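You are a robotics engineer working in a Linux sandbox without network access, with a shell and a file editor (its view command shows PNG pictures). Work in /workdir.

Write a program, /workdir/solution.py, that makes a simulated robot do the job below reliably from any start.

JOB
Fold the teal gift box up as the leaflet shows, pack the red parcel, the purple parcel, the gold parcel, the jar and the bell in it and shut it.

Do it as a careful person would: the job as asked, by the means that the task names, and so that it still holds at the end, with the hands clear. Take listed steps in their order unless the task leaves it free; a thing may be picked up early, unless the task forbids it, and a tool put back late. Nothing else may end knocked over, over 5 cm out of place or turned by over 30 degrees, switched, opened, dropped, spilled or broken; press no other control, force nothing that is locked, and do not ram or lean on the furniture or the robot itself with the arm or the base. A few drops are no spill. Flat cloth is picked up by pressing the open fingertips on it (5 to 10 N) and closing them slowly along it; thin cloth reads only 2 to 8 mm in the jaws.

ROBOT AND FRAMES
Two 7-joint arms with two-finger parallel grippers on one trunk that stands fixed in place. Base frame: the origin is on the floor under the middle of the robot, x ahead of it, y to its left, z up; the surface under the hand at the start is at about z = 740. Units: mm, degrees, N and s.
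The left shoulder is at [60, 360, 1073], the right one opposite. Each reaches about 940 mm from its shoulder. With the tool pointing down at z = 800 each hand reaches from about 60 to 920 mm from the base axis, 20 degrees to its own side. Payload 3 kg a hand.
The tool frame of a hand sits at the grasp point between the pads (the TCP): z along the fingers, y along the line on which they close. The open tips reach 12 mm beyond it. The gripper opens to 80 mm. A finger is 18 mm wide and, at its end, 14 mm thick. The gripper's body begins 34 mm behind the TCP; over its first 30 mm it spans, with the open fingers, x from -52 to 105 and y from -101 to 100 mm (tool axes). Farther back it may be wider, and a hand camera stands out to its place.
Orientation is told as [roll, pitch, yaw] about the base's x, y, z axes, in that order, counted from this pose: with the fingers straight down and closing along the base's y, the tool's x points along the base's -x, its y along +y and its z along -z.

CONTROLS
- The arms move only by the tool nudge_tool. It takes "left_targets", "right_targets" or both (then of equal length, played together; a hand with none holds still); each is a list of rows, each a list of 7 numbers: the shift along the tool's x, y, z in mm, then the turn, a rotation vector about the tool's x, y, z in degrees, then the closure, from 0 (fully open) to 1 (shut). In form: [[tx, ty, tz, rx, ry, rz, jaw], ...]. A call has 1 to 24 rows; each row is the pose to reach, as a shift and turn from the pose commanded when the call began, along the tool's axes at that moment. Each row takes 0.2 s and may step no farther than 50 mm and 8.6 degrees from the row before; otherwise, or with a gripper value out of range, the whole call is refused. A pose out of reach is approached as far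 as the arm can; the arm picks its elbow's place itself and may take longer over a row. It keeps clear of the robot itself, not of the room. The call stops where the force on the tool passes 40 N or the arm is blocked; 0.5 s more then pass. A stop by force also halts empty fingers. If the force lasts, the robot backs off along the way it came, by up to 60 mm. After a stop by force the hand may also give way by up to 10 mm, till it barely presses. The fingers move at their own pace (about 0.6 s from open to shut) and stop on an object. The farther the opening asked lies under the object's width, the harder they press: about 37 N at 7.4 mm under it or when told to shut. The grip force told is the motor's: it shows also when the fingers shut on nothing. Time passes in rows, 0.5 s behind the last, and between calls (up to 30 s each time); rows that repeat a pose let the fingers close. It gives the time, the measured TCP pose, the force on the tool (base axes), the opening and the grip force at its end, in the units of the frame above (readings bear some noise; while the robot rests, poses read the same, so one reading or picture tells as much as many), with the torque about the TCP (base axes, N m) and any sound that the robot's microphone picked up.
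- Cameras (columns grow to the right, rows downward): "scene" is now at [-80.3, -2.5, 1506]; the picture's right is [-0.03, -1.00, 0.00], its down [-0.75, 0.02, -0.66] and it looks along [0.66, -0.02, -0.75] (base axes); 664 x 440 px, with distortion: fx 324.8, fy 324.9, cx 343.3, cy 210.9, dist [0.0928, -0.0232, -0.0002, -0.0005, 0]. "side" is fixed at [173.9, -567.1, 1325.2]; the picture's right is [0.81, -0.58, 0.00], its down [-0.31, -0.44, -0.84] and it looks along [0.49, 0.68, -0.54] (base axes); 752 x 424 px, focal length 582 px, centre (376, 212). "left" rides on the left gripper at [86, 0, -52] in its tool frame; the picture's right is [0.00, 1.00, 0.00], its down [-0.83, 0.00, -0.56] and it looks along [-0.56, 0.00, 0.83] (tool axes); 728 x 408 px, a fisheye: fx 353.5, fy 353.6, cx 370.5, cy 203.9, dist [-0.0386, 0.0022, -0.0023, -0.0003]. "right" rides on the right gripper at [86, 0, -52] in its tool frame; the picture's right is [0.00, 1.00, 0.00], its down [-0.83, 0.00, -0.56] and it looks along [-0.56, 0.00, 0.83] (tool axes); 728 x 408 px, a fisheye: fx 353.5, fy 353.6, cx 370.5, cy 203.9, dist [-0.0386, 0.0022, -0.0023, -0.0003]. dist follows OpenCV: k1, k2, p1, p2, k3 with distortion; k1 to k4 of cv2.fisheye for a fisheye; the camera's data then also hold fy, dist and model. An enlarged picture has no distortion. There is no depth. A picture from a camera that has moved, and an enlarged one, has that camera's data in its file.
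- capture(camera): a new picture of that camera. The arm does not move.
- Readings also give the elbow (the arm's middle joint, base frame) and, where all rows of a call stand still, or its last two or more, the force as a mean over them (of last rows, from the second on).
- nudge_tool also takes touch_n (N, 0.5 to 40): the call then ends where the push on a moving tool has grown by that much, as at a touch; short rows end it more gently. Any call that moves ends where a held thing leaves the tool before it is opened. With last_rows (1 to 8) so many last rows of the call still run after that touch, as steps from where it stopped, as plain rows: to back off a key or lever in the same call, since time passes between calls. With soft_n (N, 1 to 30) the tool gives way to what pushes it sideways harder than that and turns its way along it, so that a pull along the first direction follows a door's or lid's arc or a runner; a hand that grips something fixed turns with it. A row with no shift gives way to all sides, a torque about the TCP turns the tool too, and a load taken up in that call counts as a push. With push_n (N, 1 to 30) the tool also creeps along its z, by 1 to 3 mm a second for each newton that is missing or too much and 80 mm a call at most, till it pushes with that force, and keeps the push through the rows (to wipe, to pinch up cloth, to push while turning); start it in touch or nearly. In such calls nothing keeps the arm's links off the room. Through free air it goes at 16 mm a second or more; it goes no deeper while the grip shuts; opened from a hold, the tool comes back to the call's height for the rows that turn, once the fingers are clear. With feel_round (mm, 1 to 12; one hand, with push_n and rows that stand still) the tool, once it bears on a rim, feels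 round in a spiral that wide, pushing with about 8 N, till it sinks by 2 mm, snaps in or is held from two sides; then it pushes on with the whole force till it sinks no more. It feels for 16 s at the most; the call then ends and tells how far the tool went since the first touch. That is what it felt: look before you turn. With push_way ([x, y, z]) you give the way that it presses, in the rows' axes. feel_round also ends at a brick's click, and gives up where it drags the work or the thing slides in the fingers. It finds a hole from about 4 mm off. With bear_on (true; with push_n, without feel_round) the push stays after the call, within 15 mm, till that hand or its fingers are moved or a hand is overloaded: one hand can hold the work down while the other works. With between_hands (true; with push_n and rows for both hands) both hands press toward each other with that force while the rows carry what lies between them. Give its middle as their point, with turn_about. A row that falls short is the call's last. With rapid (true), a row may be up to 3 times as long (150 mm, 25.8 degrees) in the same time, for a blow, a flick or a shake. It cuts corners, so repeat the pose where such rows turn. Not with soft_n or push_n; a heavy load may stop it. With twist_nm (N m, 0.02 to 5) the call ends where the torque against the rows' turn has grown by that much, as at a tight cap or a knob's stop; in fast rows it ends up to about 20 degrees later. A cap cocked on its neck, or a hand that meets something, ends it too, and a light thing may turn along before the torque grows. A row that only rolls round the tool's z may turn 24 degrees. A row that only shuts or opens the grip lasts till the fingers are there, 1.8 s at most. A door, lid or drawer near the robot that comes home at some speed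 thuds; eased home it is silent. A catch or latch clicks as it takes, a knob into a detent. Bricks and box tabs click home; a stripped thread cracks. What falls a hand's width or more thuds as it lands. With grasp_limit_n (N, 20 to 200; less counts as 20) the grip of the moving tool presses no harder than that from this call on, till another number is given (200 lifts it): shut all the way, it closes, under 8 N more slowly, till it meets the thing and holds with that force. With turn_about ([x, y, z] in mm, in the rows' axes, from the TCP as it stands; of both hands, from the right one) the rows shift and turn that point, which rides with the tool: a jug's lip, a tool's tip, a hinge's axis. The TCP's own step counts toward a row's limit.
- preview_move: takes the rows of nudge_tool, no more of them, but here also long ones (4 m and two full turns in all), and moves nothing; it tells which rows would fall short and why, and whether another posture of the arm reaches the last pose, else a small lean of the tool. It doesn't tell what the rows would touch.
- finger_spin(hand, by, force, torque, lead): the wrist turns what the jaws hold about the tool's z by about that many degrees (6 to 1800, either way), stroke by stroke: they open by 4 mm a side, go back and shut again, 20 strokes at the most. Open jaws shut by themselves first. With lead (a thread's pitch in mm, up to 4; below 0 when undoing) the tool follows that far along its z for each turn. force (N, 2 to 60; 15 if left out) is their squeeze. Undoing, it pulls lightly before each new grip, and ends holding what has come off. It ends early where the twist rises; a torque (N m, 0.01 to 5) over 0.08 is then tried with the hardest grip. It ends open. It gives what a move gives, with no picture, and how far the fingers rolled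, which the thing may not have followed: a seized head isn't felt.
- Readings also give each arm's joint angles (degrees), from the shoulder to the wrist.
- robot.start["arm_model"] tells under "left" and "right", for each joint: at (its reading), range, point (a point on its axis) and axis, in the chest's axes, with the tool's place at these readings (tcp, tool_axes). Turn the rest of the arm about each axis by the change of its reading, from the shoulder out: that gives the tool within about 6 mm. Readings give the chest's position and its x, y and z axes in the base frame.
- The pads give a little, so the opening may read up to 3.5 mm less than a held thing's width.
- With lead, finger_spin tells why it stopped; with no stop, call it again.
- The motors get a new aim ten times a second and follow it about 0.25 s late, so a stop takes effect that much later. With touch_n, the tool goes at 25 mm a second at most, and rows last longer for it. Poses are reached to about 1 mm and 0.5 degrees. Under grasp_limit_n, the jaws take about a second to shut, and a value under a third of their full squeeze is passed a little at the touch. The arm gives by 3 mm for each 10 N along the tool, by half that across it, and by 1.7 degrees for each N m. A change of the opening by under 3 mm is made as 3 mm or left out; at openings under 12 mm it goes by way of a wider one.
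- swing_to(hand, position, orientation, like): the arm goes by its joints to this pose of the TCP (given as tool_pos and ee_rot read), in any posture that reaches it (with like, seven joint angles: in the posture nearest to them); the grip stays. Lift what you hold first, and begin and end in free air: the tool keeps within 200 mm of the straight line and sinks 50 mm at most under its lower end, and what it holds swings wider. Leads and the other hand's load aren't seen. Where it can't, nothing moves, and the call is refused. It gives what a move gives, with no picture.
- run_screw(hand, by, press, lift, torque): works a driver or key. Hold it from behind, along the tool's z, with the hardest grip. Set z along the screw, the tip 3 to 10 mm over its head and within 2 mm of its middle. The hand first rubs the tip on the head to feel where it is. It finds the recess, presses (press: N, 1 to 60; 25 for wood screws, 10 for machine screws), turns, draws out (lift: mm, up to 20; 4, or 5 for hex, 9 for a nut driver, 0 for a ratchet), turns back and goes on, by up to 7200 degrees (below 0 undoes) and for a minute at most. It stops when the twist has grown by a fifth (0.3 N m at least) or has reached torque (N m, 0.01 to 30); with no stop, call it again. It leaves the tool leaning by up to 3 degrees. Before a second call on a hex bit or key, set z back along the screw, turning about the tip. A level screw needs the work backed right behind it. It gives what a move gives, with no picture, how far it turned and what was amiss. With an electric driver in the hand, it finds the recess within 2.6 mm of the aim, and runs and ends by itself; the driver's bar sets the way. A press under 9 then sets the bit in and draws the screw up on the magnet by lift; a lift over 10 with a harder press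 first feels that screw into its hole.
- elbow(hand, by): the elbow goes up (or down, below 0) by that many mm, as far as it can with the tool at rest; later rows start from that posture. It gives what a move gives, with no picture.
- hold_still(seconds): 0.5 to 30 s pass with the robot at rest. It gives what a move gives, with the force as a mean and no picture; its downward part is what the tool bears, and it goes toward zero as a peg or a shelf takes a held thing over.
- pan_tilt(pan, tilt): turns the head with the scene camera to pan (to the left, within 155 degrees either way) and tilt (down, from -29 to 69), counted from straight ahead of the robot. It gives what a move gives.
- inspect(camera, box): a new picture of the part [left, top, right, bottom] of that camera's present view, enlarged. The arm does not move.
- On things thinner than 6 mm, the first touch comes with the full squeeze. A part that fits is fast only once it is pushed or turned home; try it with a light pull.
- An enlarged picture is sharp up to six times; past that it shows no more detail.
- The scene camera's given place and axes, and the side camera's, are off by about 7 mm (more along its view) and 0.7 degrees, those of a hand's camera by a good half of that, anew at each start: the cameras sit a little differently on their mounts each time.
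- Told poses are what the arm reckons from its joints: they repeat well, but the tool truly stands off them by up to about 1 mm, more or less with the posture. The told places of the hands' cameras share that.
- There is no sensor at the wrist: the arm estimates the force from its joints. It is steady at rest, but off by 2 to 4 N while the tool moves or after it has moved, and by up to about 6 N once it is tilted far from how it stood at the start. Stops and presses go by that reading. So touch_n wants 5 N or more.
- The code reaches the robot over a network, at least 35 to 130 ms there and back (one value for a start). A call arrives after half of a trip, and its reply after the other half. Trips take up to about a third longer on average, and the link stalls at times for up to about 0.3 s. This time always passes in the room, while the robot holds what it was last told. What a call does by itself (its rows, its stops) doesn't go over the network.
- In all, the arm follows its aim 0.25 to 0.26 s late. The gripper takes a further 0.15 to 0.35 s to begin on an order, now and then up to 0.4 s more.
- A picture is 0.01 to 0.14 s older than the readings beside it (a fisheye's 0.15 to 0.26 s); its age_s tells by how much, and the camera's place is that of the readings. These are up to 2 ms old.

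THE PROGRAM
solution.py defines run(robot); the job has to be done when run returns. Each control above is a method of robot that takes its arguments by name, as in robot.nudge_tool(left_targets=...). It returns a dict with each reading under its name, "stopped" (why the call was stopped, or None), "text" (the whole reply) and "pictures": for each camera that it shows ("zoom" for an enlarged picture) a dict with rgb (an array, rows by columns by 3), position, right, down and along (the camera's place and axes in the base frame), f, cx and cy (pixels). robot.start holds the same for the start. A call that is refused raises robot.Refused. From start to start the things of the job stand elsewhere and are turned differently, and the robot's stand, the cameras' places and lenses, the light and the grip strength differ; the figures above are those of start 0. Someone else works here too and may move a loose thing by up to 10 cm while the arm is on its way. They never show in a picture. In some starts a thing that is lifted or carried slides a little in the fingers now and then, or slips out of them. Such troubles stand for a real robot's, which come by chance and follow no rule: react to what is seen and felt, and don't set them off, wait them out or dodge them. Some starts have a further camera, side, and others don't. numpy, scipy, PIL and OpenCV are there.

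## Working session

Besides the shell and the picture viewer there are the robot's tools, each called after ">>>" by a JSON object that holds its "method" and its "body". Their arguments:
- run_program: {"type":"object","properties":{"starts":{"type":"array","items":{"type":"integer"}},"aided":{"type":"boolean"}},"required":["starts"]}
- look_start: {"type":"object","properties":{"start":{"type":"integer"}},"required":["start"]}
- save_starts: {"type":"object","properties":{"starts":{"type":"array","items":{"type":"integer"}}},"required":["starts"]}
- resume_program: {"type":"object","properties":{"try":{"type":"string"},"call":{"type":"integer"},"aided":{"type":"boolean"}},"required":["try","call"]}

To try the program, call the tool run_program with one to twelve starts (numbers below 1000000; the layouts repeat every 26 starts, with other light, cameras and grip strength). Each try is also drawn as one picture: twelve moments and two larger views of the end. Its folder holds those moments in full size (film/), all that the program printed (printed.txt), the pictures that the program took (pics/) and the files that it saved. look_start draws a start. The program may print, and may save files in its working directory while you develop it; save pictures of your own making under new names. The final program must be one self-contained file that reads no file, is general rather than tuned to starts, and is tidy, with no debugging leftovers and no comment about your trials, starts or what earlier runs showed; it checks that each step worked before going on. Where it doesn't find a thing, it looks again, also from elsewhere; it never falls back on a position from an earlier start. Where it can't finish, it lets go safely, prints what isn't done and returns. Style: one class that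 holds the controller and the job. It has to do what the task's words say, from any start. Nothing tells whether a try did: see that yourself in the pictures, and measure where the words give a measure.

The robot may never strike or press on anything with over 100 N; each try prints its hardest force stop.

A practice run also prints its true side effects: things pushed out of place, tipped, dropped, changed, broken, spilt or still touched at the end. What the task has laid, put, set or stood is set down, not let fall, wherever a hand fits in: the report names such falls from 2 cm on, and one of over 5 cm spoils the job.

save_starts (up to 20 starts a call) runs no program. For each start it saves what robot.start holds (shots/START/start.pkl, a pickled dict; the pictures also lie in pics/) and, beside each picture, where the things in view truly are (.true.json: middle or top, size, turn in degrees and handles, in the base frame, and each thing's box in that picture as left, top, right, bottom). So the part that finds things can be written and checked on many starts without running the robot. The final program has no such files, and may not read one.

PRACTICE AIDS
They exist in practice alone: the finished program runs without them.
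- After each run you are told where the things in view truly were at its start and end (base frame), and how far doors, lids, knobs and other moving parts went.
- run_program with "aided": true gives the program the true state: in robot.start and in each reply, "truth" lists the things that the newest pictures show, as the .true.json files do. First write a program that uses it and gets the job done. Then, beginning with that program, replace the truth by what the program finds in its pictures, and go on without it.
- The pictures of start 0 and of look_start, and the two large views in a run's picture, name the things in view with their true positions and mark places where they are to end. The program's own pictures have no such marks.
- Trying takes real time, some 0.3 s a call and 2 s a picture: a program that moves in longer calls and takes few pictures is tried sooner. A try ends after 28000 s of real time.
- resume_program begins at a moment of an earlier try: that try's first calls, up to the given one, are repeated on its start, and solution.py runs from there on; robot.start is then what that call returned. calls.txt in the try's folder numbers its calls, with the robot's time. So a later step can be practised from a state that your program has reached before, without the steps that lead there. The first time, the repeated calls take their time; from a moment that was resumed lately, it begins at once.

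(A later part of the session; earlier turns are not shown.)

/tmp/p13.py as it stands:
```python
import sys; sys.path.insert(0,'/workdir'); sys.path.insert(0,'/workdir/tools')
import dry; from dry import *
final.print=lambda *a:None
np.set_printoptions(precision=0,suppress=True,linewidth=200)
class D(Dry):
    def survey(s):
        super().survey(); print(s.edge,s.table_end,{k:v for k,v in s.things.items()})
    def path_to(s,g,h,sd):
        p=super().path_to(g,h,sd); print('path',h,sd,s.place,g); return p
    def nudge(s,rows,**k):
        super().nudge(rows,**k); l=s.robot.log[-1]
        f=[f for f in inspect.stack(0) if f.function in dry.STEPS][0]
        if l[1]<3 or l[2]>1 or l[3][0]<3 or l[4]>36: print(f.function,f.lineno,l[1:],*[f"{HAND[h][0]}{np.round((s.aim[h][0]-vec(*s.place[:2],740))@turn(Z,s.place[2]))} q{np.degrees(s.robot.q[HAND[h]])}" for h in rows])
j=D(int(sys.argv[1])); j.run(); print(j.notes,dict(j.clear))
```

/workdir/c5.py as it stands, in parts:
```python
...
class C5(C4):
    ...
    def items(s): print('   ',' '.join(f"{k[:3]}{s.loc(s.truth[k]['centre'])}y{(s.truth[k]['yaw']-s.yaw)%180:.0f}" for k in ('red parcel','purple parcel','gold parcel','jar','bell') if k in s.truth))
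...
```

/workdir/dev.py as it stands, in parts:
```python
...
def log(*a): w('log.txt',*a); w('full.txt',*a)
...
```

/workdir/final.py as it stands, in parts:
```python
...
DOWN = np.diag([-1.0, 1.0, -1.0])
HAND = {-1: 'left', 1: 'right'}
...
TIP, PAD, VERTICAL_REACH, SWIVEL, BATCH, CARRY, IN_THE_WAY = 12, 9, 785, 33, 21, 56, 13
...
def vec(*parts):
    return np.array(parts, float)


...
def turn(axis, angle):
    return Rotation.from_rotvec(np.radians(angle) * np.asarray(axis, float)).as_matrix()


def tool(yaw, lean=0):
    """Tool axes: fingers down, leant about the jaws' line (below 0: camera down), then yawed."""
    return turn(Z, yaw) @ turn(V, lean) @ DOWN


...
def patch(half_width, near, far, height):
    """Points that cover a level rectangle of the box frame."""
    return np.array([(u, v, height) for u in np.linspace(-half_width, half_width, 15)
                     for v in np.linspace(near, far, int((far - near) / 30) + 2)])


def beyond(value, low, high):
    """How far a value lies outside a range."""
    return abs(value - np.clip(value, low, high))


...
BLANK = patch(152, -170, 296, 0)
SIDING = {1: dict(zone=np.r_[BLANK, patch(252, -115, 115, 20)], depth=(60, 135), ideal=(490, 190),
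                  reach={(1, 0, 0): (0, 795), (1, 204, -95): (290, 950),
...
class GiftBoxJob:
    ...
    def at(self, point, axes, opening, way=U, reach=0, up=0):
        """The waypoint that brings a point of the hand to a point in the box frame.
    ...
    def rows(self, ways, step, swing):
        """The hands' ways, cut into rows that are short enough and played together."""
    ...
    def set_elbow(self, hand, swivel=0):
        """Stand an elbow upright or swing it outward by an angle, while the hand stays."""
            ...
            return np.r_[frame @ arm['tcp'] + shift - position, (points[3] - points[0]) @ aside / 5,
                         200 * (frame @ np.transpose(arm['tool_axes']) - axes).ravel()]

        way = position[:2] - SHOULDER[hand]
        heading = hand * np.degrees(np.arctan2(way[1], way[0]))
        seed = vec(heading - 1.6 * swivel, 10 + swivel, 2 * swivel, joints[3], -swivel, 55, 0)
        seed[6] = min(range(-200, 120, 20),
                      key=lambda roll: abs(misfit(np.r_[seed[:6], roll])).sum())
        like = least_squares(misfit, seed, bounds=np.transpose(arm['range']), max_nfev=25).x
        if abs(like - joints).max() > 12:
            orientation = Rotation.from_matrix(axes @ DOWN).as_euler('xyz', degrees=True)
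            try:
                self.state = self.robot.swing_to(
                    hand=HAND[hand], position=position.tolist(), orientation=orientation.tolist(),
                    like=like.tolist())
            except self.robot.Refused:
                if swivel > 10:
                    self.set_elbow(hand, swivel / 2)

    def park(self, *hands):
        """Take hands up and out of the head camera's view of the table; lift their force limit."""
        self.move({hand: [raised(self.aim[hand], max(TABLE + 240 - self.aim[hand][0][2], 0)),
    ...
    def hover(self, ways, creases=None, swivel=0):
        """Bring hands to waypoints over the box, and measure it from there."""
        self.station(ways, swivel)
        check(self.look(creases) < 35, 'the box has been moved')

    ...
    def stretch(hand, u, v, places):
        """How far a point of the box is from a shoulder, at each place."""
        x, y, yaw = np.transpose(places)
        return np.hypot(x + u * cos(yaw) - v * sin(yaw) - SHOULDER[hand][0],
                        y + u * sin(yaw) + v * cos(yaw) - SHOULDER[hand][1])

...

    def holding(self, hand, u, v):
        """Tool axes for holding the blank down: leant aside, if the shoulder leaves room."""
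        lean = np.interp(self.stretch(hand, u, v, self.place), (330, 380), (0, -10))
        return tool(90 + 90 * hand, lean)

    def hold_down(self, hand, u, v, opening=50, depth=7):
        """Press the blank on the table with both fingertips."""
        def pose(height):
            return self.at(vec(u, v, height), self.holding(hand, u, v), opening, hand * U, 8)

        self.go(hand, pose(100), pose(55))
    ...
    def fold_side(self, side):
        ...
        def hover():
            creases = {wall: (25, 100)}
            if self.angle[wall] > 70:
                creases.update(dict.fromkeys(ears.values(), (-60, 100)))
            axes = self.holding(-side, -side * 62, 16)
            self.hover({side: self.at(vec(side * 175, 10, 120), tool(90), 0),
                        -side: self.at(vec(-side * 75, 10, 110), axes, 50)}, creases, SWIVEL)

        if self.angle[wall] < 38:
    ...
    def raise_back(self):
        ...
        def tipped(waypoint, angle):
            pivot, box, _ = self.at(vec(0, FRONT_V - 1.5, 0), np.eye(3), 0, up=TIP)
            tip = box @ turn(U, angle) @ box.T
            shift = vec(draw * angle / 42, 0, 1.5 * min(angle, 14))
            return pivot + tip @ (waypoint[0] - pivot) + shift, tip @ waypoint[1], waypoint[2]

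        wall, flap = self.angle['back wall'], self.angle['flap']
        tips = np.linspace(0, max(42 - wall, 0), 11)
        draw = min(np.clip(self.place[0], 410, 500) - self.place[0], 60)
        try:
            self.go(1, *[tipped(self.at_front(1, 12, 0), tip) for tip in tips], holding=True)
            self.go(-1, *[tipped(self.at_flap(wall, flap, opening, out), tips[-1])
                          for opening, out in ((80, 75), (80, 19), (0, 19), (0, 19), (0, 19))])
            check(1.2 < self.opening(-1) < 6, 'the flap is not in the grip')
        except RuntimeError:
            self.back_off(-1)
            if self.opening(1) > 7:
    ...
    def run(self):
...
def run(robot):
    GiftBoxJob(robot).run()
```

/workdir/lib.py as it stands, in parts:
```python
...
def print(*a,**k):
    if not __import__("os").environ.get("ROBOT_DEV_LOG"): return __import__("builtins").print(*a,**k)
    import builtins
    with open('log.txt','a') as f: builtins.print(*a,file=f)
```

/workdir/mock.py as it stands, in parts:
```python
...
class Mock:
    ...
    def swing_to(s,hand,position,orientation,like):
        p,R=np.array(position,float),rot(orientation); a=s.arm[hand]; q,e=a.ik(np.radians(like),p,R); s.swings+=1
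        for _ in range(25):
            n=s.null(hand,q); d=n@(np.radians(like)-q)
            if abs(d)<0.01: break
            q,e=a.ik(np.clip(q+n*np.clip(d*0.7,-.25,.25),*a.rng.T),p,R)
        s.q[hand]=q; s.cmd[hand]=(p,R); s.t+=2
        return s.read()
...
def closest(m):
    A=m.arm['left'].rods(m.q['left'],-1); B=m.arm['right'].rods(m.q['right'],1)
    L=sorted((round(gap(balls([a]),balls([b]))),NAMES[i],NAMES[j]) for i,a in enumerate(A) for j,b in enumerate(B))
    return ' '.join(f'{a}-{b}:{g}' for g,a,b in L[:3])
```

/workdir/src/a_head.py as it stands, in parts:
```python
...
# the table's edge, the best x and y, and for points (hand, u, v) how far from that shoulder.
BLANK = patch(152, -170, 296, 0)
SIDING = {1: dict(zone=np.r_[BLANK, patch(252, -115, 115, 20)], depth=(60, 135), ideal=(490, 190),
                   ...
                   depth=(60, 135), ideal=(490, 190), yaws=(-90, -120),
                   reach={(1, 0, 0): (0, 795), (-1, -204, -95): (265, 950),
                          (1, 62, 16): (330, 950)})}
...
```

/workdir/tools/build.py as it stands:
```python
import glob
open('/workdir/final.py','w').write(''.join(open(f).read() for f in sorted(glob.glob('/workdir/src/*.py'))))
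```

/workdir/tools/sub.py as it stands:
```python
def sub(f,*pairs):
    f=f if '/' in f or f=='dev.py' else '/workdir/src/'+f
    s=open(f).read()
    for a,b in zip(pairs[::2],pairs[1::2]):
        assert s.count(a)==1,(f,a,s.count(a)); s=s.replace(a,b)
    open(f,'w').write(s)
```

View /workdir/runs/107_start13/pics/000_scene.png

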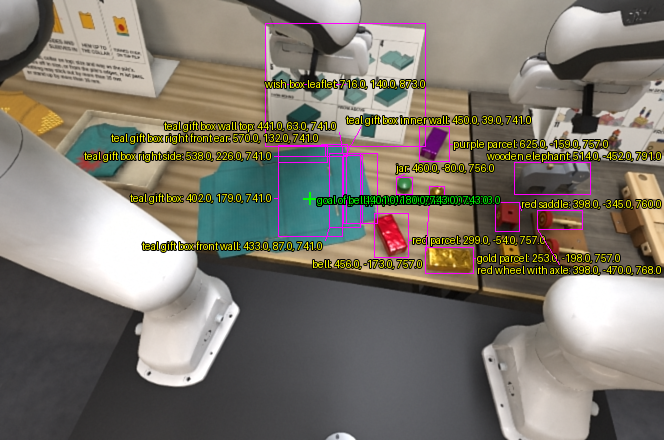

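View /workdir/runs/107_start13/pics/000_side.png

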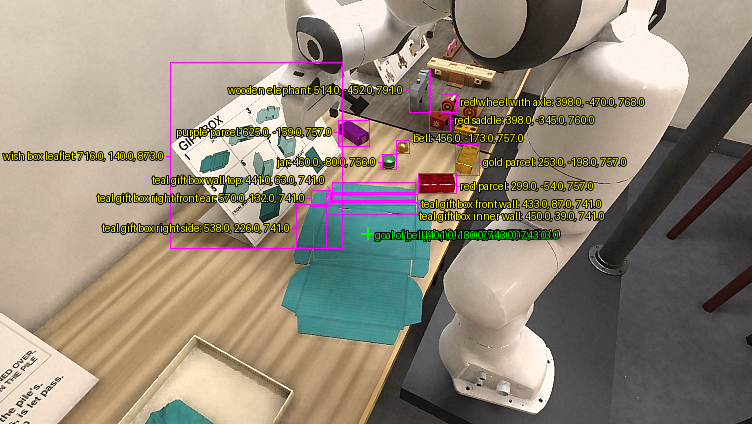

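```bash
cd /workdir; export OMP_NUM_THREADS=1 OPENBLAS_NUM_THREADS=1; cp -r src /tmp/src_107
python - <<'E'
import sys; sys.path.insert(0,'/workdir/tools')
from sub import sub
sub('e_move.py','''        like = least_squares(misfit, seed, bounds=np.transpose(arm['range']), max_nfev=25).x
        if abs(like - joints).max() > 12:
            orientation = Rotation.from_matrix(axes @ DOWN).as_euler('xyz', degrees=True)
            try:
                self.state = self.robot.swing_to(
                    hand=HAND[hand], position=position.tolist(), orientation=orientation.tolist(),
                    like=like.tolist())
            except self.robot.Refused:
                if swivel > 10:
                    self.set_elbow(hand, swivel / 2)
''','''        like = least_squares(misfit, seed, bounds=np.transpose(arm['range']), max_nfev=25).x
        possible = beyond(like[6], *arm['range'][6] + vec(3, -3)) == 0 or not swivel
        if possible and abs(like - joints).max() > 12:
            orientation = Rotation.from_matrix(axes @ DOWN).as_euler('xyz', degrees=True)
            try:
                self.state = self.robot.swing_to(
                    hand=HAND[hand], position=position.tolist(), orientation=orientation.tolist(),
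                    like=like.tolist())
            except self.robot.Refused:
                possible = False
        if swivel > 10 and not possible:
            self.set_elbow(hand, swivel / 2)
''')
sub('g_sides.py','''    def holding(self, hand, u, v):
        """Tool axes for holding the blank down: leant aside, if the shoulder leaves room."""
        lean = np.interp(self.stretch(hand, u, v, self.place), (330, 380), (0, -10))
        return tool(90 + 90 * hand, lean)

    def hold_down(self, hand, u, v, opening=50, depth=7):
        """Press the blank on the table with both fingertips."""
        def pose(height):
            return self.at(vec(u, v, height), self.holding(hand, u, v), opening, hand * U, 8)
''','''    def at_hold(self, hand, u, v, height, opening):
        """The holding hand: leant aside, or only set aside if its shoulder is near."""
        room = np.interp(self.stretch(hand, u, v, self.place), (330, 380), (0, 1))
        return self.at(vec(u + 8 * hand * (1 - room), v, height), tool(90 + 90 * hand, -10 * room),
                       opening, hand * U, 8)

    def hold_down(self, hand, u, v, opening=50, depth=7):
        """Press the blank on the table with both fingertips."""
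        def pose(height):
            return self.at_hold(hand, u, v, height, opening)
''','''            axes = self.holding(-side, -side * 62, 16)
            self.hover({side: self.at(vec(side * 175, 10, 120), tool(90), 0),
                        -side: self.at(vec(-side * 75, 10, 110), axes, 50)}, creases, SWIVEL)
''','''            self.hover({side: self.at(vec(side * 175, 10, 120), tool(90), 0),
                        -side: self.at_hold(-side, -side * 83, 10, 110, 50)}, creases, SWIVEL)
''')
sub('a_head.py','patch(252, -115, 115, 20)]','patch(252, -115, 135, 20)]')
sub('i_lid.py','- self.place[0], 60)','- self.place[0], 50)')
E
python tools/build.py; awk 'length>100' final.py; python /tmp/p13.py 13 2>&1 | cut -c1-400
```

```text
207.66842231354187 -276.0 {'left side': (array([ 208., 1001.,    0.]), array([900., 500.,  60.]), 0), 'leaflet': (array([834., 136.,  -1.]), array([203., 215., 270.]), 0.35)}
path 1 -1.0 [394. 174.  19.] [318. 120. -90.]
path 1 1.0 [318. 105. -90.] [318. 120. -90.]
fold_side 1061 (90, 0, (1, 'lj4'), 6) r[175.  10. 132.] q[  5.  -0.  45. 155.   1.  26.  49.] l[-83.  10. 122.] q[ 17. -14.  16. 173.  10.  21. -67.]
path 1 1.0 [318. 125. -90.] [ 288.  208. -120.]
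drag 841 (197, 0, (0, 'rj7'), 13) r[122.  -0.  37.] q[ 47.  27.  20. 136. -26.  20. 119.]
drag 842 (190, 0, (0, 'rj7'), 6) r[122.  -0. 112.] q[ 39.  15.  29. 139. -16.  29. 111.]
fold_ear 1039 (-3, 0, (10, 'lj4'), 1) l[-115.  -38.   34.] q[-114.  -18.  134.  161.   11.   37.  -23.]
hover_side 959 (196, 0, (0, 'rj7'), 12) r[135.  -0. 117.] q[ 19.  17.  48. 141. -26.  30. 119.]
drag 832 (193, 0, (0, 'rj7'), 6) r[118.   0.  67.] q[ 39.  24.  28. 136. -27.  25. 119.]
drag 834 (195, 0, (0, 'rj7'), 5) r[118.   0.  26.] q[ 49.  29.  17. 135. -26.  19. 119.]
drag 835 (198, 0, (0, 'rj7'), 1) r[122.  -0.  40.] q[ 48.  26.  19. 136. -25.  20. 118.]
path 1 1.0 [ 288.  208. -120.] [318. 168. -90.]
fold_wing 1253 (96, 0, (12, 'rj6'), 46) r[133. 151. 124.] q[ -4.  44.  57. 124.  55. -21. -51.]
['R[317 120]m-15', 'r>red [ 748 -204]', 'R[317 120]m-2', 'r>jar[508 -84]', 'R[317 120]m15', 'path m15', 'R[317 120]m15', 'r[ 287  208 -120]m11', 'path m21', 'F[317 168]m16', 'path m19', 'L[317 200]m16', 'l>gold[ 340 -108]'] {'settle': (24, 'leaflet'), 'hover_side': (53, 'gold'), 'rock': (27, 'gold'), 'prise': (26, 'gold'), 'hover_present': (17, 'leaflet'), 'pick': (5, 'leaflet'), 'set_aside': (14,
```

```bash
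cd /workdir; export OMP_NUM_THREADS=1 OPENBLAS_NUM_THREADS=1
python - <<'E'
import sys; sys.path.insert(0,'/workdir/tools')
from sub import sub
sub('g_sides.py','-side * 83, 10, 110, 50','-side * 76, 10, 110, 50')
E
python tools/build.py
cat > /tmp/p13b.py <<'E'
import sys; sys.path.insert(0,'/workdir'); sys.path.insert(0,'/workdir/tools')
import dry; from dry import *
import mock
final.print=lambda *a:None
np.set_printoptions(precision=0,suppress=True,linewidth=200)
class D(Dry):
    def nudge(s,rows,**k):
        f=[f for f in inspect.stack(0) if f.function in dry.STEPS][0]
        if f.function not in sys.argv[2:]: return super().nudge(rows,**k)
        for i in range(len(next(iter(rows.values())))):
            super().nudge({h:r[i:i+1] for h,r in rows.items()},**k); l=s.robot.log[-1]
            if l[1]<12 or l[4]>25: print(f.function,f.lineno,i,l[1:],mock.closest(s.robot),*[f"{HAND[h][0]}{np.round((s.aim[h][0]-vec(*s.place[:2],740))@turn(Z,s.place[2]))} q{np.degrees(s.robot.q[HAND[h]])}" for h in rows])
j=D(int(sys.argv[1])); j.run()
E
python /tmp/p13b.py 13 fold_ear fold_wing push_side | cut -c1-220
```

```text
push_side 1019 1 (11, 0, (13, 'rj7'), 1) black-body1:11 hand-body2:14 flange-body2:21 r[101. -20.  32.] q[ -6.  42.  54. 138. -70.  35. 106.]
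push_side 1019 2 (8, 0, (13, 'rj7'), 1) black-body1:8 hand-body2:13 body2-body1:21 r[ 99. -20.  28.] q[ -5.  43.  54. 138. -70.  35. 106.]
push_side 1019 3 (6, 0, (12, 'rj7'), 1) black-body1:6 hand-body2:12 black-body2:19 r[ 98. -20.  24.] q[ -4.  43.  53. 137. -71.  35. 107.]
push_side 1019 0 (10, 0, (15, 'lj4'), 1) body1-black:10 body2-black:14 body1-body1:34 l[-103.  -44.   33.] q[-57.  26.  59. 159. -48.  49.  20.]
push_side 1019 1 (7, 0, (15, 'lj4'), 1) body1-black:7 body2-black:11 body1-body1:31 l[-101.  -44.   30.] q[-56.  27.  58. 159. -49.  49.  21.]
push_side 1019 2 (5, 0, (15, 'lj4'), 1) body1-black:5 body2-black:7 body1-body1:29 l[-99. -44.  26.] q[-55.  28.  57. 159. -50.  49.  22.]
push_side 1019 3 (3, 0, (16, 'lj4'), 1) body1-black:3 body2-black:4 body1-body1:27 l[-98. -44.  23.] q[-54.  29.  56. 158. -51.  49.  23.]
push_side 1021 0 (10, 0, (15, 'lj4'), 4) body1-black:10 body2-black:15 body1-body1:34 l[-104.  -44.   34.] q[-57.  26.  59. 159. -48.  49.  20.]
push_side 1021 6 (76, 0, (13, 'lj4'), 33) body1-flange:76 body1-hand:78 body2-flange:78 l[-145.  -44.  117.] q[-111.   14.  114.  161.  -28.   57.   -0.]
fold_ear 1039 0 (10, 0, (14, 'lj3'), 1) wrist-link:10 wrist-flange:15 bar-link:23 l[-114.   61.   36.] q[-123.  -18.  150.  158.   56.   11.  -57.]
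fold_ear 1039 1 (11, 0, (14, 'lj3'), 1) wrist-link:11 wrist-flange:16 bar-link:25 l[-117.   56.   36.] q[-123.  -18.  150.  159.   57.   10.  -58.]
fold_ear 1039 2 (6, 0, (13, 'lj3'), 1) wrist-link:6 wrist-flange:10 bar-link:20 l[-114.   50.   36.] q[-123.  -17.  151.  160.   58.   10.  -59.]
fold_ear 1039 3 (9, 0, (13, 'lj3'), 1) wrist-link:9 wrist-flange:14 bar-link:23 l[-118.   46.   36.] q[-124.  -17.  151.  160.   58.    9.  -60.]
fold_ear 1039 4 (6, 0, (13, 'lj3'), 0) wrist-link:6 wrist-flange:11 bar-link:20 l[-115.   44.   36.] q[-124.  -17.  151.  161.   59.    9.  -60.]
fold_ear 1037 6 (91, 0, (10, 'lj4'), 33) bar-link:91 wrist-link:91 bar-flange:94 l[-204.  -86.   69.] q[-107.  -13.  105.  164.   -6.   38.  -28.]
fold_ear 1037 18 (8, 0, (6, 'lj4'), 2) bar-link:8 wrist-link:9 bar-flange:12 l[-119.  -79.   34.] q[-112.  -15.  129.  168.    7.   33.  -22.]
fold_ear 1037 19 (4, 0, (8, 'lj4'), 2) bar-link:4 wrist-link:5 bar-flange:9 l[-117.  -70.   34.] q[-113.  -15.  130.  166.    8.   34.  -22.]
fold_ear 1037 20 (4, 0, (9, 'lj4'), 2) bar-link:4 wrist-link:4 bar-flange:8 l[-120.  -61.   34.] q[-114.  -16.  131.  165.    8.   35.  -23.]
fold_ear 1039 0 (-2, 0, (10, 'lj4'), 1) bar-link:-2 wrist-link:-1 bar-flange:3 l[-114.  -55.   34.] q[-113.  -16.  132.  164.    9.   35.  -22.]
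fold_ear 1039 1 (0, 0, (11, 'lj4'), 1) bar-link:0 wrist-link:1 bar-flange:5 l[-117.  -50.   34.] q[-114.  -17.  132.  163.   10.   36.  -23.]
fold_ear 1039 2 (-3, 0, (12, 'lj4'), 1) bar-link:-3 wrist-link:-3 bar-flange:2 l[-114.  -44.   34.] q[-114.  -17.  133.  162.   10.   36.  -23.]
fold_ear 1039 3 (1, 0, (13, 'lj4'), 1) bar-link:1 wrist-link:1 bar-flange:6 l[-118.  -40.   34.] q[-115.  -18.  133.  161.   10.   37.  -23.]
fold_ear 1039 4 (-1, 0, (13, 'lj4'), 0) bar-link:-1 wrist-link:-1 bar-flange:4 l[-115.  -38.   34.] q[-114.  -18.  134.  161.   11.   37.  -23.]
fold_ear 1042 0 (3, 0, (12, 'lj4'), 1) bar-link:3 wrist-link:3 bar-flange:8 l[-120.  -44.   34.] q[-115.  -17.  133.  162.   10.   36.  -23.]
fold_ear 1042 1 (5, 0, (11, 'lj4'), 1) bar-link:5 wrist-link:6 bar-flange:10 l[-123.  -52.   34.] q[-114.  -17.  132.  163.    9.   35.  -24.]
fold_ear 1042 2 (4, 0, (9, 'lj4'), 2) bar-link:4 wrist-link:4 bar-flange:8 l[-120.  -61.   34.] q[-114.  -16.  131.  165.    9.   35.  -23.]
fold_ear 1042 3 (4, 0, (8, 'lj4'), 2) bar-link:4 wrist-link:5 bar-flange:9 l[-117.  -72.   34.] q[-113.  -15.  130.  166.    8.   33.  -22.]
fold_ear 1042 4 (8, 0, (6, 'lj4'), 2) bar-link:8 wrist-link:9 bar-flange:13 l[-117.  -83.   34.] q[-112.  -14.  128.  168.    6.   32.  -22.]
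fold_ear 1042 6 (47, 0, (7, 'lj4'), 26) body1-hand:47 body2-hand:52 body2-flange:56 l[-117.  -83.   94.] q[-103.   25.  101.  167.  -43.   59.   13.]
push_side 1021 3 (76, 0, (13, 'lj4'), 31) body1-flange:76 body1-hand:78 body2-flange:78 l[-145.  -44.  117.] q[-107.   16.  110.  161.  -31.   58.    2.]
fold_wing 1248 0 (280, 0, (23, 'rj4'), 32) cam-black:280 cam-fingers:302 fingers-black:303 r[222.  19. 179.] q[ 60.  -1. -10. 151.  55.  12. -63.]
fold_wing 1252 9 (123, 0, (33, 'rj6'), 36) cam-body1:123 fingers-body1:125 cam-body2:126 r[125. 148. 127.] q[ 76.  32. -24. 122.  62.   0. -14.]
fold_wing 1253 3 (133, 0, (27, 'rj6'), 28) cam-body1:133 fingers-body1:137 cam-body2:138 r[128. 148. 126.] q[ 52.  29.   2. 121.  72.  -6. -35.]
fold_wing 1253 4 (145, 0, (12, 'rj6'), 46) cam-body1:145 fingers-body1:150 fingers-fingers:152 r[131. 149. 125.] q[  9.  39.  47. 119.  72. -21. -57.]
fold_wing 1252 12 (77, 0, (13, 'lj5'), 26) body2-body1:77 body1-body1:83 body1-fingers:86 l[-114.  147.  128.] q[  43.   17.  -28.  133.  151.   -8. -131.]
fold_wing 1253 1 (96, 0, (28, 'lj6'), 28) body1-body1:96 body2-body1:98 body1-fingers:105 l[-120.  147.  127.] q[  -6.   12.   20.  138.  131.   -5. -123.]
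```

```bash
cd /workdir; export OMP_NUM_THREADS=1 OPENBLAS_NUM_THREADS=1
sed -i 's/(-1, -204, -95): (265, 950)/(-1, -204, -95): (300, 950)/' src/a_head.py; python tools/build.py; python /tmp/p13b.py 13 fold_ear push_side | cut -c1-220 | tail -22;  python tools/dry.py 13 3 2
```

```text
push_side 1021 6 (76, 0, (13, 'lj4'), 33) body1-flange:76 body1-hand:78 body2-flange:78 l[-145.  -44.  117.] q[-111.   14.  114.  161.  -28.   57.   -0.]
fold_ear 1039 0 (10, 0, (14, 'lj3'), 1) wrist-link:10 wrist-flange:15 bar-link:23 l[-114.   61.   36.] q[-123.  -18.  150.  158.   56.   11.  -57.]
fold_ear 1039 1 (11, 0, (14, 'lj3'), 1) wrist-link:11 wrist-flange:16 bar-link:25 l[-117.   56.   36.] q[-123.  -18.  150.  159.   57.   10.  -58.]
fold_ear 1039 2 (6, 0, (13, 'lj3'), 1) wrist-link:6 wrist-flange:10 bar-link:20 l[-114.   50.   36.] q[-123.  -17.  151.  160.   58.   10.  -59.]
fold_ear 1039 3 (9, 0, (13, 'lj3'), 1) wrist-link:9 wrist-flange:14 bar-link:23 l[-118.   46.   36.] q[-124.  -17.  151.  160.   58.    9.  -60.]
fold_ear 1039 4 (6, 0, (13, 'lj3'), 0) wrist-link:6 wrist-flange:11 bar-link:20 l[-115.   44.   36.] q[-124.  -17.  151.  161.   59.    9.  -60.]
fold_ear 1037 6 (91, 0, (10, 'lj4'), 33) bar-link:91 wrist-link:91 bar-flange:94 l[-204.  -86.   69.] q[-107.  -13.  105.  164.   -6.   38.  -28.]
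fold_ear 1037 18 (8, 0, (6, 'lj4'), 2) bar-link:8 wrist-link:9 bar-flange:12 l[-119.  -79.   34.] q[-112.  -15.  129.  168.    7.   33.  -22.]
fold_ear 1037 19 (4, 0, (8, 'lj4'), 2) bar-link:4 wrist-link:5 bar-flange:9 l[-117.  -70.   34.] q[-113.  -15.  130.  166.    8.   34.  -22.]
fold_ear 1037 20 (4, 0, (9, 'lj4'), 2) bar-link:4 wrist-link:4 bar-flange:8 l[-120.  -61.   34.] q[-114.  -16.  131.  165.    8.   35.  -23.]
fold_ear 1039 0 (-2, 0, (10, 'lj4'), 1) bar-link:-2 wrist-link:-1 bar-flange:3 l[-114.  -55.   34.] q[-113.  -16.  132.  164.    9.   35.  -22.]
fold_ear 1039 1 (0, 0, (11, 'lj4'), 1) bar-link:0 wrist-link:1 bar-flange:5 l[-117.  -50.   34.] q[-114.  -17.  132.  163.   10.   36.  -23.]
fold_ear 1039 2 (-3, 0, (12, 'lj4'), 1) bar-link:-3 wrist-link:-3 bar-flange:2 l[-114.  -44.   34.] q[-114.  -17.  133.  162.   10.   36.  -23.]
fold_ear 1039 3 (1, 0, (13, 'lj4'), 1) bar-link:1 wrist-link:1 bar-flange:6 l[-118.  -40.   34.] q[-115.  -18.  133.  161.   10.   37.  -23.]
fold_ear 1039 4 (-1, 0, (13, 'lj4'), 0) bar-link:-1 wrist-link:-1 bar-flange:4 l[-115.  -38.   34.] q[-114.  -18.  134.  161.   11.   37.  -23.]
fold_ear 1042 0 (3, 0, (12, 'lj4'), 1) bar-link:3 wrist-link:3 bar-flange:8 l[-120.  -44.   34.] q[-115.  -17.  133.  162.   10.   36.  -23.]
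fold_ear 1042 1 (5, 0, (11, 'lj4'), 1) bar-link:5 wrist-link:6 bar-flange:10 l[-123.  -52.   34.] q[-114.  -17.  132.  163.    9.   35.  -24.]
fold_ear 1042 2 (4, 0, (9, 'lj4'), 2) bar-link:4 wrist-link:4 bar-flange:8 l[-120.  -61.   34.] q[-114.  -16.  131.  165.    9.   35.  -23.]
fold_ear 1042 3 (4, 0, (8, 'lj4'), 2) bar-link:4 wrist-link:5 bar-flange:9 l[-117.  -72.   34.] q[-113.  -15.  130.  166.    8.   33.  -22.]
fold_ear 1042 4 (8, 0, (6, 'lj4'), 2) bar-link:8 wrist-link:9 bar-flange:13 l[-117.  -83.   34.] q[-112.  -14.  128.  168.    6.   32.  -22.]
fold_ear 1042 6 (47, 0, (7, 'lj4'), 26) body1-hand:47 body2-hand:52 body2-flange:56 l[-117.  -83.   94.] q[-103.   25.  101.  167.  -43.   59.   13.]
push_side 1021 3 (76, 0, (13, 'lj4'), 31) body1-flange:76 body1-hand:78 body2-flange:78 l[-145.  -44.  117.] q[-107.   16.  110.  161.  -31.   58.    2.]
13 t781 sw39 edge 208 R[317 120]m-15 r>red [ 748 -204] R[317 120]m-2 r>jar[508 -84] R[317 120]m15 path m15 R[317 120]m15 r[ 287  208 -120]m11 path m21 F[317 168]m16 path m19 L[317 200]m16 l>gold[ 340 -108] hover_side[rj7:0] pick[leaflet5] drag[rj7:0] fold_side[lj4:2] push_side[gap3 dq33] fold_ear[gap-3 dq33 left4] fold_wing[dq46]
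3 t617 sw34 edge 315 R[444 248]m15 path m25 R[444 248]m15 push_side[gap6]
2 t609 sw33 edge 360 R[489 216]m18 path m20 R[489 216]m18 push_side[gap8]
```

```bash
cd /workdir; export OMP_NUM_THREADS=1 OPENBLAS_NUM_THREADS=1
python - <<'E'
import sys; sys.path.insert(0,'/workdir/tools')
from sub import sub
sub('a_head.py','BLANK = patch(152, -170, 296, 0)','BLANK = np.r_[patch(152, -170, 245, 0), patch(105, 270, 296, 0)]')
sub('a_head.py','(-1, -204, -95): (300, 950)','(-1, -204, -95): (280, 950)')
E
python tools/build.py; python /tmp/p13b.py 13 fold_ear push_side | cut -c1-220 | tail -12;  python tools/dry.py 13 3
```

```text
push_side 1019 1 (11, 0, (14, 'rj7'), 1) black-body1:11 hand-body2:14 flange-body2:21 r[101. -20.  32.] q[ -6.  42.  54. 138. -70.  36. 105.]
push_side 1019 2 (8, 0, (14, 'rj7'), 1) black-body1:8 hand-body2:13 body2-body1:21 r[ 99. -20.  28.] q[ -5.  43.  54. 137. -70.  36. 105.]
push_side 1019 3 (6, 0, (13, 'rj7'), 1) black-body1:6 hand-body2:12 black-body2:19 r[ 98. -20.  24.] q[ -5.  44.  53. 137. -71.  36. 106.]
push_side 1019 0 (10, 0, (18, 'lj4'), 1) body1-black:10 body2-black:14 body1-body1:34 l[-103.  -44.   33.] q[-58.  30.  60. 156. -50.  53.  22.]
push_side 1019 1 (7, 0, (19, 'lj4'), 1) body1-black:7 body2-black:11 body1-body1:31 l[-101.  -44.   30.] q[-57.  31.  59. 155. -51.  53.  22.]
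push_side 1019 2 (5, 0, (19, 'lj4'), 1) body1-black:5 body2-black:7 body1-body1:29 l[-99. -44.  26.] q[-56.  32.  58. 155. -52.  53.  23.]
push_side 1019 3 (3, 0, (19, 'lj4'), 1) body1-black:3 body2-black:4 body1-body1:27 l[-98. -44.  23.] q[-55.  33.  57. 155. -52.  53.  24.]
push_side 1021 0 (10, 0, (18, 'lj4'), 3) body1-black:10 body2-black:15 body1-body1:34 l[-104.  -44.   34.] q[-58.  30.  60. 156. -50.  53.  21.]
fold_ear 1037 6 (124, 0, (16, 'lj4'), 31) body1-black:124 body2-black:127 body2-hand:132 l[-204.  -86.   69.] q[-78.  16.  67. 158. -44.  52.  -0.]
fold_ear 1042 6 (47, 0, (9, 'lj4'), 28) body1-hand:47 body2-hand:52 body2-flange:56 l[-117.  -83.   94.] q[-103.   15.  105.  165.  -33.   54.    5.]
push_side 1016 2 (72, 0, (18, 'lj4'), 27) body1-black:72 body1-hand:83 body2-flange:83 l[-155.  -44.   82.] q[-73.  18.  73. 156. -37.  55.   5.]
push_side 1021 3 (76, 0, (16, 'lj4'), 33) body1-flange:76 body1-hand:78 body2-flange:78 l[-145.  -44.  117.] q[-101.   11.  105.  158.  -26.   57.   -2.]
13 t781 sw40 edge 208 R[322 120]m-13 r>red [ 748 -204] R[322 120]m-3 r>jar[508 -96] R[322 120]m11 path m11 R[322 120]m11 r[ 307  208 -120]m15 path m22 F[317 168]m17 path m19 L[317 192]m17 l>gold[ 340 -108] hover_side[rj7:1] pick[leaflet5] drag[rj7:0] push_side[gap3 dq33] fold_ear[left4] fold_wing[dq45]
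3 t617 sw34 edge 315 R[444 248]m15 path m25 R[444 248]m15 push_side[gap6]
```

>>> {"method": "run_program", "body": {"starts": [13,2000,21], "aided": true}}

```text
start 13: the program ran to its end; ended at 384 s after 245 calls; force stops 1, the hardest at 40 N; side effects: none; picture: runs/108_start13/film.png
truly, at the start (base frame, mm): teal gift box middle [402.0, 179.0, 741.0], turned 19.0 degrees; red parcel middle [299.0, -54.0, 757.0], turned -152.0 degrees; teal gift box inside top [401.0, 180.0, 743.0], turned 19.0 degrees; purple parcel middle [625.0, -159.0, 757.0], turned -20.0 degrees; gold parcel middle [253.0, -198.0, 757.0], turned 94.0 degrees; jar middle [460.0, -80.0, 756.0], turned -15.0 degrees; bell middle [456.0, -173.0, 757.0], turned 2.0 degrees; wooden elephant middle [514.0, -452.0, 791.0], turned -86.0 degrees; red saddle middle [398.0, -345.0, 760.0], turned -5.0 degrees; wish box leaflet middle [716.0, 140.0, 873.0], turned -91.0 degrees; teal gift box right front ear middle [570.0, 132.0, 741.0], turned to -0.0 degrees (shut 90.0, open 0.0); teal gift box right side middle [538.0, 226.0, 741.0], turned to 0.0 degrees (shut 90.0, open 0.0); red wheel with axle middle [398.0, -470.0, 768.0], turned -69.0 degrees; teal gift box front wall middle [433.0, 87.0, 741.0], turned to -0.0 degrees (shut 90.0, open 0.0); teal gift box wall top middle [441.0, 63.0, 741.0], turned to -0.0 degrees (shut 90.0, open 0.0); teal gift box inner wall middle [450.0, 39.0, 741.0], turned to 0.0 degrees (shut 90.0, open 0.0)
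truly, at the end (base frame, mm): teal gift box middle [311.0, 128.0, 741.0], turned -90.0 degrees; red parcel middle [748.0, -204.0, 757.0], turned -149.0 degrees; teal gift box inside top [313.0, 128.0, 743.0], turned -90.0 degrees; purple parcel middle [625.0, -159.0, 757.0], turned -20.0 degrees; gold parcel middle [253.0, -198.0, 757.0], turned 94.0 degrees; jar middle [508.0, -85.0, 757.0], turned -15.0 degrees; bell middle [456.0, -173.0, 757.0], turned 2.0 degrees; wooden elephant middle [514.0, -452.0, 791.0], turned -86.0 degrees; red wheel with axle middle [398.0, -470.0, 768.0], turned -69.0 degrees; red wheel with axle middle [318.0, -470.0, 768.0], turned -69.0 degrees; red saddle middle [398.0, -345.0, 760.0], turned -5.0 degrees; toy elephant cart leaflet middle [737.0, -670.0, 873.0], turned -90.0 degrees; hamper tray middle [453.0, 740.0, 755.0], turned -90.0 degrees; folded teal t-shirt middle [451.0, 785.0, 754.0], turned -90.0 degrees; yellow seat middle [303.0, -345.0, 751.0], turned 3.0 degrees; teal gift box left back ear middle [407.0, 261.0, 761.0], turned to 0.1 degrees (shut 90.0, open 0.0)
truly, parts that move: teal gift box right front ear turns from 90 (shut) to 0 (open) degrees: -0 at the start, -0 to 0.2 on the way, 0.2 at the end; teal gift box right side turns from 90 (shut) to 0 (open) degrees: 0 at the start, 0 to 102.1 on the way, 54 at the end; teal gift box front wall turns from 90 (shut) to 0 (open) degrees: -0 at the start, -0 to 0.9 on the way, 0.1 at the end; teal gift box wall top turns from 90 (shut) to 0 (open) degrees: -0 at the start, -0.1 to -0 on the way, -0.1 at the end; teal gift box inner wall turns from 90 (shut) to 0 (open) degrees: 0 at the start, 0 to 0 on the way, -0 at the end; teal gift box right lid wing turns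 from 90 (shut) to 0 (open) degrees: 0 at the start, 0 to 0.6 on the way, 0.6 at the end; teal gift box lid flap turns from 90 (shut) to 0 (open) degrees: 0 at the start, 0 to 0 on the way, -0 at the end; teal gift box right back ear turns from 90 (shut) to 0 (open) degrees: 0 at the start, 0 to 0.3 on the way, 0.3 at the end

start 2000: the program ran to its end; ended at 775 s after 537 calls; force stops 0; side effects: none; picture: runs/108_start2000/film.png
truly, at the start (base frame, mm): teal gift box middle [567.0, 182.0, 741.0], turned 1.0 degrees; red parcel middle [500.0, -109.0, 757.0], turned 17.0 degrees; teal gift box inside top [567.0, 184.0, 743.0], turned 1.0 degrees; purple parcel middle [672.0, -56.0, 757.0], turned -176.0 degrees; gold parcel middle [770.0, -175.0, 757.0], turned -176.0 degrees; jar middle [616.0, -144.0, 756.0], turned 100.0 degrees; bell middle [605.0, -213.0, 757.0], turned -113.0 degrees; red saddle middle [598.0, -345.0, 760.0], turned -5.0 degrees; yellow seat middle [503.0, -345.0, 751.0], turned 3.0 degrees; teal gift box back wall middle [565.0, 279.0, 741.0], turned to -0.0 degrees (shut 90.0, open 0.0); red wheel with axle middle [518.0, -470.0, 768.0], turned -69.0 degrees; red wheel with axle middle [598.0, -470.0, 768.0], turned -69.0 degrees; teal gift box lid middle [564.0, 370.0, 741.0], turned to 0.0 degrees (shut 90.0, open 0.0); wooden elephant middle [714.0, -452.0, 791.0], turned -86.0 degrees; teal gift box left back ear middle [421.0, 276.0, 741.0], turned to 0.0 degrees (shut 90.0, open 0.0); teal gift box right back ear middle [709.0, 281.0, 741.0], turned to 0.0 degrees (shut 90.0, open 0.0)
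truly, at the end (base frame, mm): teal gift box middle [481.0, 236.0, 741.0], turned -92.0 degrees; red parcel middle [491.0, 311.0, 760.0], turned -3.0 degrees; teal gift box inside top [482.0, 236.0, 743.0], turned -92.0 degrees; purple parcel middle [490.0, 261.0, 760.0], turned 177.0 degrees; gold parcel middle [486.0, 161.0, 760.0], turned 178.0 degrees; jar middle [459.0, 214.0, 759.0], turned 141.0 degrees; bell middle [510.0, 213.0, 760.0], turned -80.0 degrees; rattle middle [473.0, 665.0, 780.0], turned -90.0 degrees; red wheel with axle middle [518.0, -470.0, 768.0], turned -69.0 degrees; red wheel with axle middle [598.0, -470.0, 768.0], turned -69.0 degrees; teal gift box left lid wing middle [489.0, 353.0, 767.0], turned to 87.8 degrees (shut 90.0, open 0.0); teal gift box left side middle [485.0, 357.0, 764.0], turned to 91.1 degrees (shut 90.0, open 0.0); yellow seat middle [503.0, -345.0, 751.0], turned 3.0 degrees; wooden elephant middle [714.0, -452.0, 791.0], turned -86.0 degrees; teal gift box left front ear middle [413.0, 331.0, 763.0], turned to 89.6 degrees (shut 90.0, open 0.0); teal gift box left back ear middle [555.0, 329.0, 763.0], turned to 89.4 degrees (shut 90.0, open 0.0)
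truly, parts that move: teal gift box back wall turns from 90 (shut) to 0 (open) degrees: -0 at the start, -1.4 to 90.5 on the way, 87.3 at the end; teal gift box lid turns from 90 (shut) to 0 (open) degrees: 0 at the start, -0.1 to 94.4 on the way, 94.4 at the end; teal gift box left back ear turns from 90 (shut) to 0 (open) degrees: 0 at the start, -75.1 to 160.6 on the way, 89.4 at the end; teal gift box right back ear turns from 90 (shut) to 0 (open) degrees: 0 at the start, -72 to 162.5 on the way, 89.4 at the end; teal gift box lid flap turns from 90 (shut) to 0 (open) degrees: 0 at the start, -2.3 to 115.9 on the way, 85.2 at the end; teal gift box left lid wing turns from 90 (shut) to 0 (open) degrees: 0 at the start, -0.3 to 92.8 on the way, 87.8 at the end; teal gift box left side turns from 90 (shut) to 0 (open) degrees: 0 at the start, 0 to 159.6 on the way, 91.1 at the end; teal gift box front wall turns from 90 (shut) to 0 (open) degrees: -0 at the start, -0 to 91.3 on the way, 89.4 at the end

start 21: the program ran to its end; ended at 768 s after 536 calls; force stops 0; side effects: none; picture: runs/108_start21/film.png
truly, at the start (base frame, mm): teal gift box middle [656.0, 169.0, 741.0], turned -29.0 degrees; red parcel middle [548.0, -86.0, 757.0], turned 163.0 degrees; teal gift box inside top [657.0, 171.0, 743.0], turned -29.0 degrees; purple parcel middle [646.0, -215.0, 757.0], turned -10.0 degrees; gold parcel middle [792.0, -71.0, 757.0], turned -147.0 degrees; jar middle [526.0, -219.0, 756.0], turned -113.0 degrees; bell middle [684.0, -89.0, 757.0], turned 24.0 degrees; teal gift box left side middle [530.0, 238.0, 741.0], turned to 0.0 degrees (shut 90.0, open 0.0); teal gift box left back ear middle [576.0, 323.0, 741.0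], turned to 0.0 degrees (shut 90.0, open 0.0); teal gift box left front ear middle [482.0, 151.0, 741.0], turned to -0.0 degrees (shut 90.0, open 0.0); teal gift box back wall middle [703.0, 254.0, 741.0], turned to -0.0 degrees (shut 90.0, open 0.0); teal gift box front wall middle [610.0, 84.0, 741.0], turned to -0.0 degrees (shut 90.0, open 0.0); teal gift box left lid wing middle [630.0, 401.0, 741.0], turned to 0.0 degrees (shut 90.0, open 0.0); teal gift box wall top middle [597.0, 62.0, 741.0], turned to -0.0 degrees (shut 90.0, open 0.0); teal gift box inner wall middle [585.0, 39.0, 741.0], turned to 0.0 degrees (shut 90.0, open 0.0); teal gift box lid middle [747.0, 334.0, 741.0], turned to 0.0 degrees (shut 90.0, open 0.0)
truly, at the end (base frame, mm): teal gift box middle [541.0, 181.0, 741.0], turned -89.0 degrees; red parcel middle [549.0, 261.0, 760.0], turned -180.0 degrees; teal gift box inside top [542.0, 181.0, 743.0], turned -89.0 degrees; purple parcel middle [544.0, 211.0, 760.0], turned 0.0 degrees; gold parcel middle [546.0, 110.0, 760.0], turned -179.0 degrees; jar middle [519.0, 160.0, 759.0], turned -76.0 degrees; bell middle [573.0, 161.0, 760.0], turned 50.0 degrees; rattle middle [523.0, 665.0, 780.0], turned -90.0 degrees; red wheel with axle middle [568.0, -470.0, 768.0], turned -69.0 degrees; red wheel with axle middle [648.0, -470.0, 768.0], turned -69.0 degrees; yellow seat middle [553.0, -345.0, 751.0], turned 3.0 degrees; teal gift box left side middle [540.0, 302.0, 764.0], turned to 91.1 degrees (shut 90.0, open 0.0); teal gift box left lid wing middle [544.0, 299.0, 767.0], turned to 87.8 degrees (shut 90.0, open 0.0); silver parcel middle [523.0, 780.0, 757.0], turned -88.0 degrees; red saddle middle [648.0, -345.0, 760.0],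 turned -5.0 degrees; teal gift box left front ear middle [469.0, 273.0, 763.0], turned to 89.6 degrees (shut 90.0, open 0.0)
truly, parts that move: teal gift box left side turns from 90 (shut) to 0 (open) degrees: 0 at the start, 0 to 158.9 on the way, 91.1 at the end; teal gift box left back ear turns from 90 (shut) to 0 (open) degrees: 0 at the start, -72.7 to 164.6 on the way, 89.4 at the end; teal gift box left front ear turns from 90 (shut) to 0 (open) degrees: -0 at the start, -72.7 to 158.3 on the way, 89.6 at the end; teal gift box back wall turns from 90 (shut) to 0 (open) degrees: -0 at the start, -1.4 to 90.5 on the way, 87.3 at the end; teal gift box front wall turns from 90 (shut) to 0 (open) degrees: -0 at the start, -0.1 to 91.3 on the way, 89.4 at the end; teal gift box left lid wing turns from 90 (shut) to 0 (open) degrees: 0 at the start, 0 to 97.2 on the way, 87.8 at the end; teal gift box wall top turns from 90 (shut) to 0 (open) degrees: -0 at the start, -0 to 99.4 on the way, 82 at the end; teal gift box inner wall turns from 90 (shut) to 0 (open) degrees: 0 at the start, 0 to 101 on the way, 97 at the end
```

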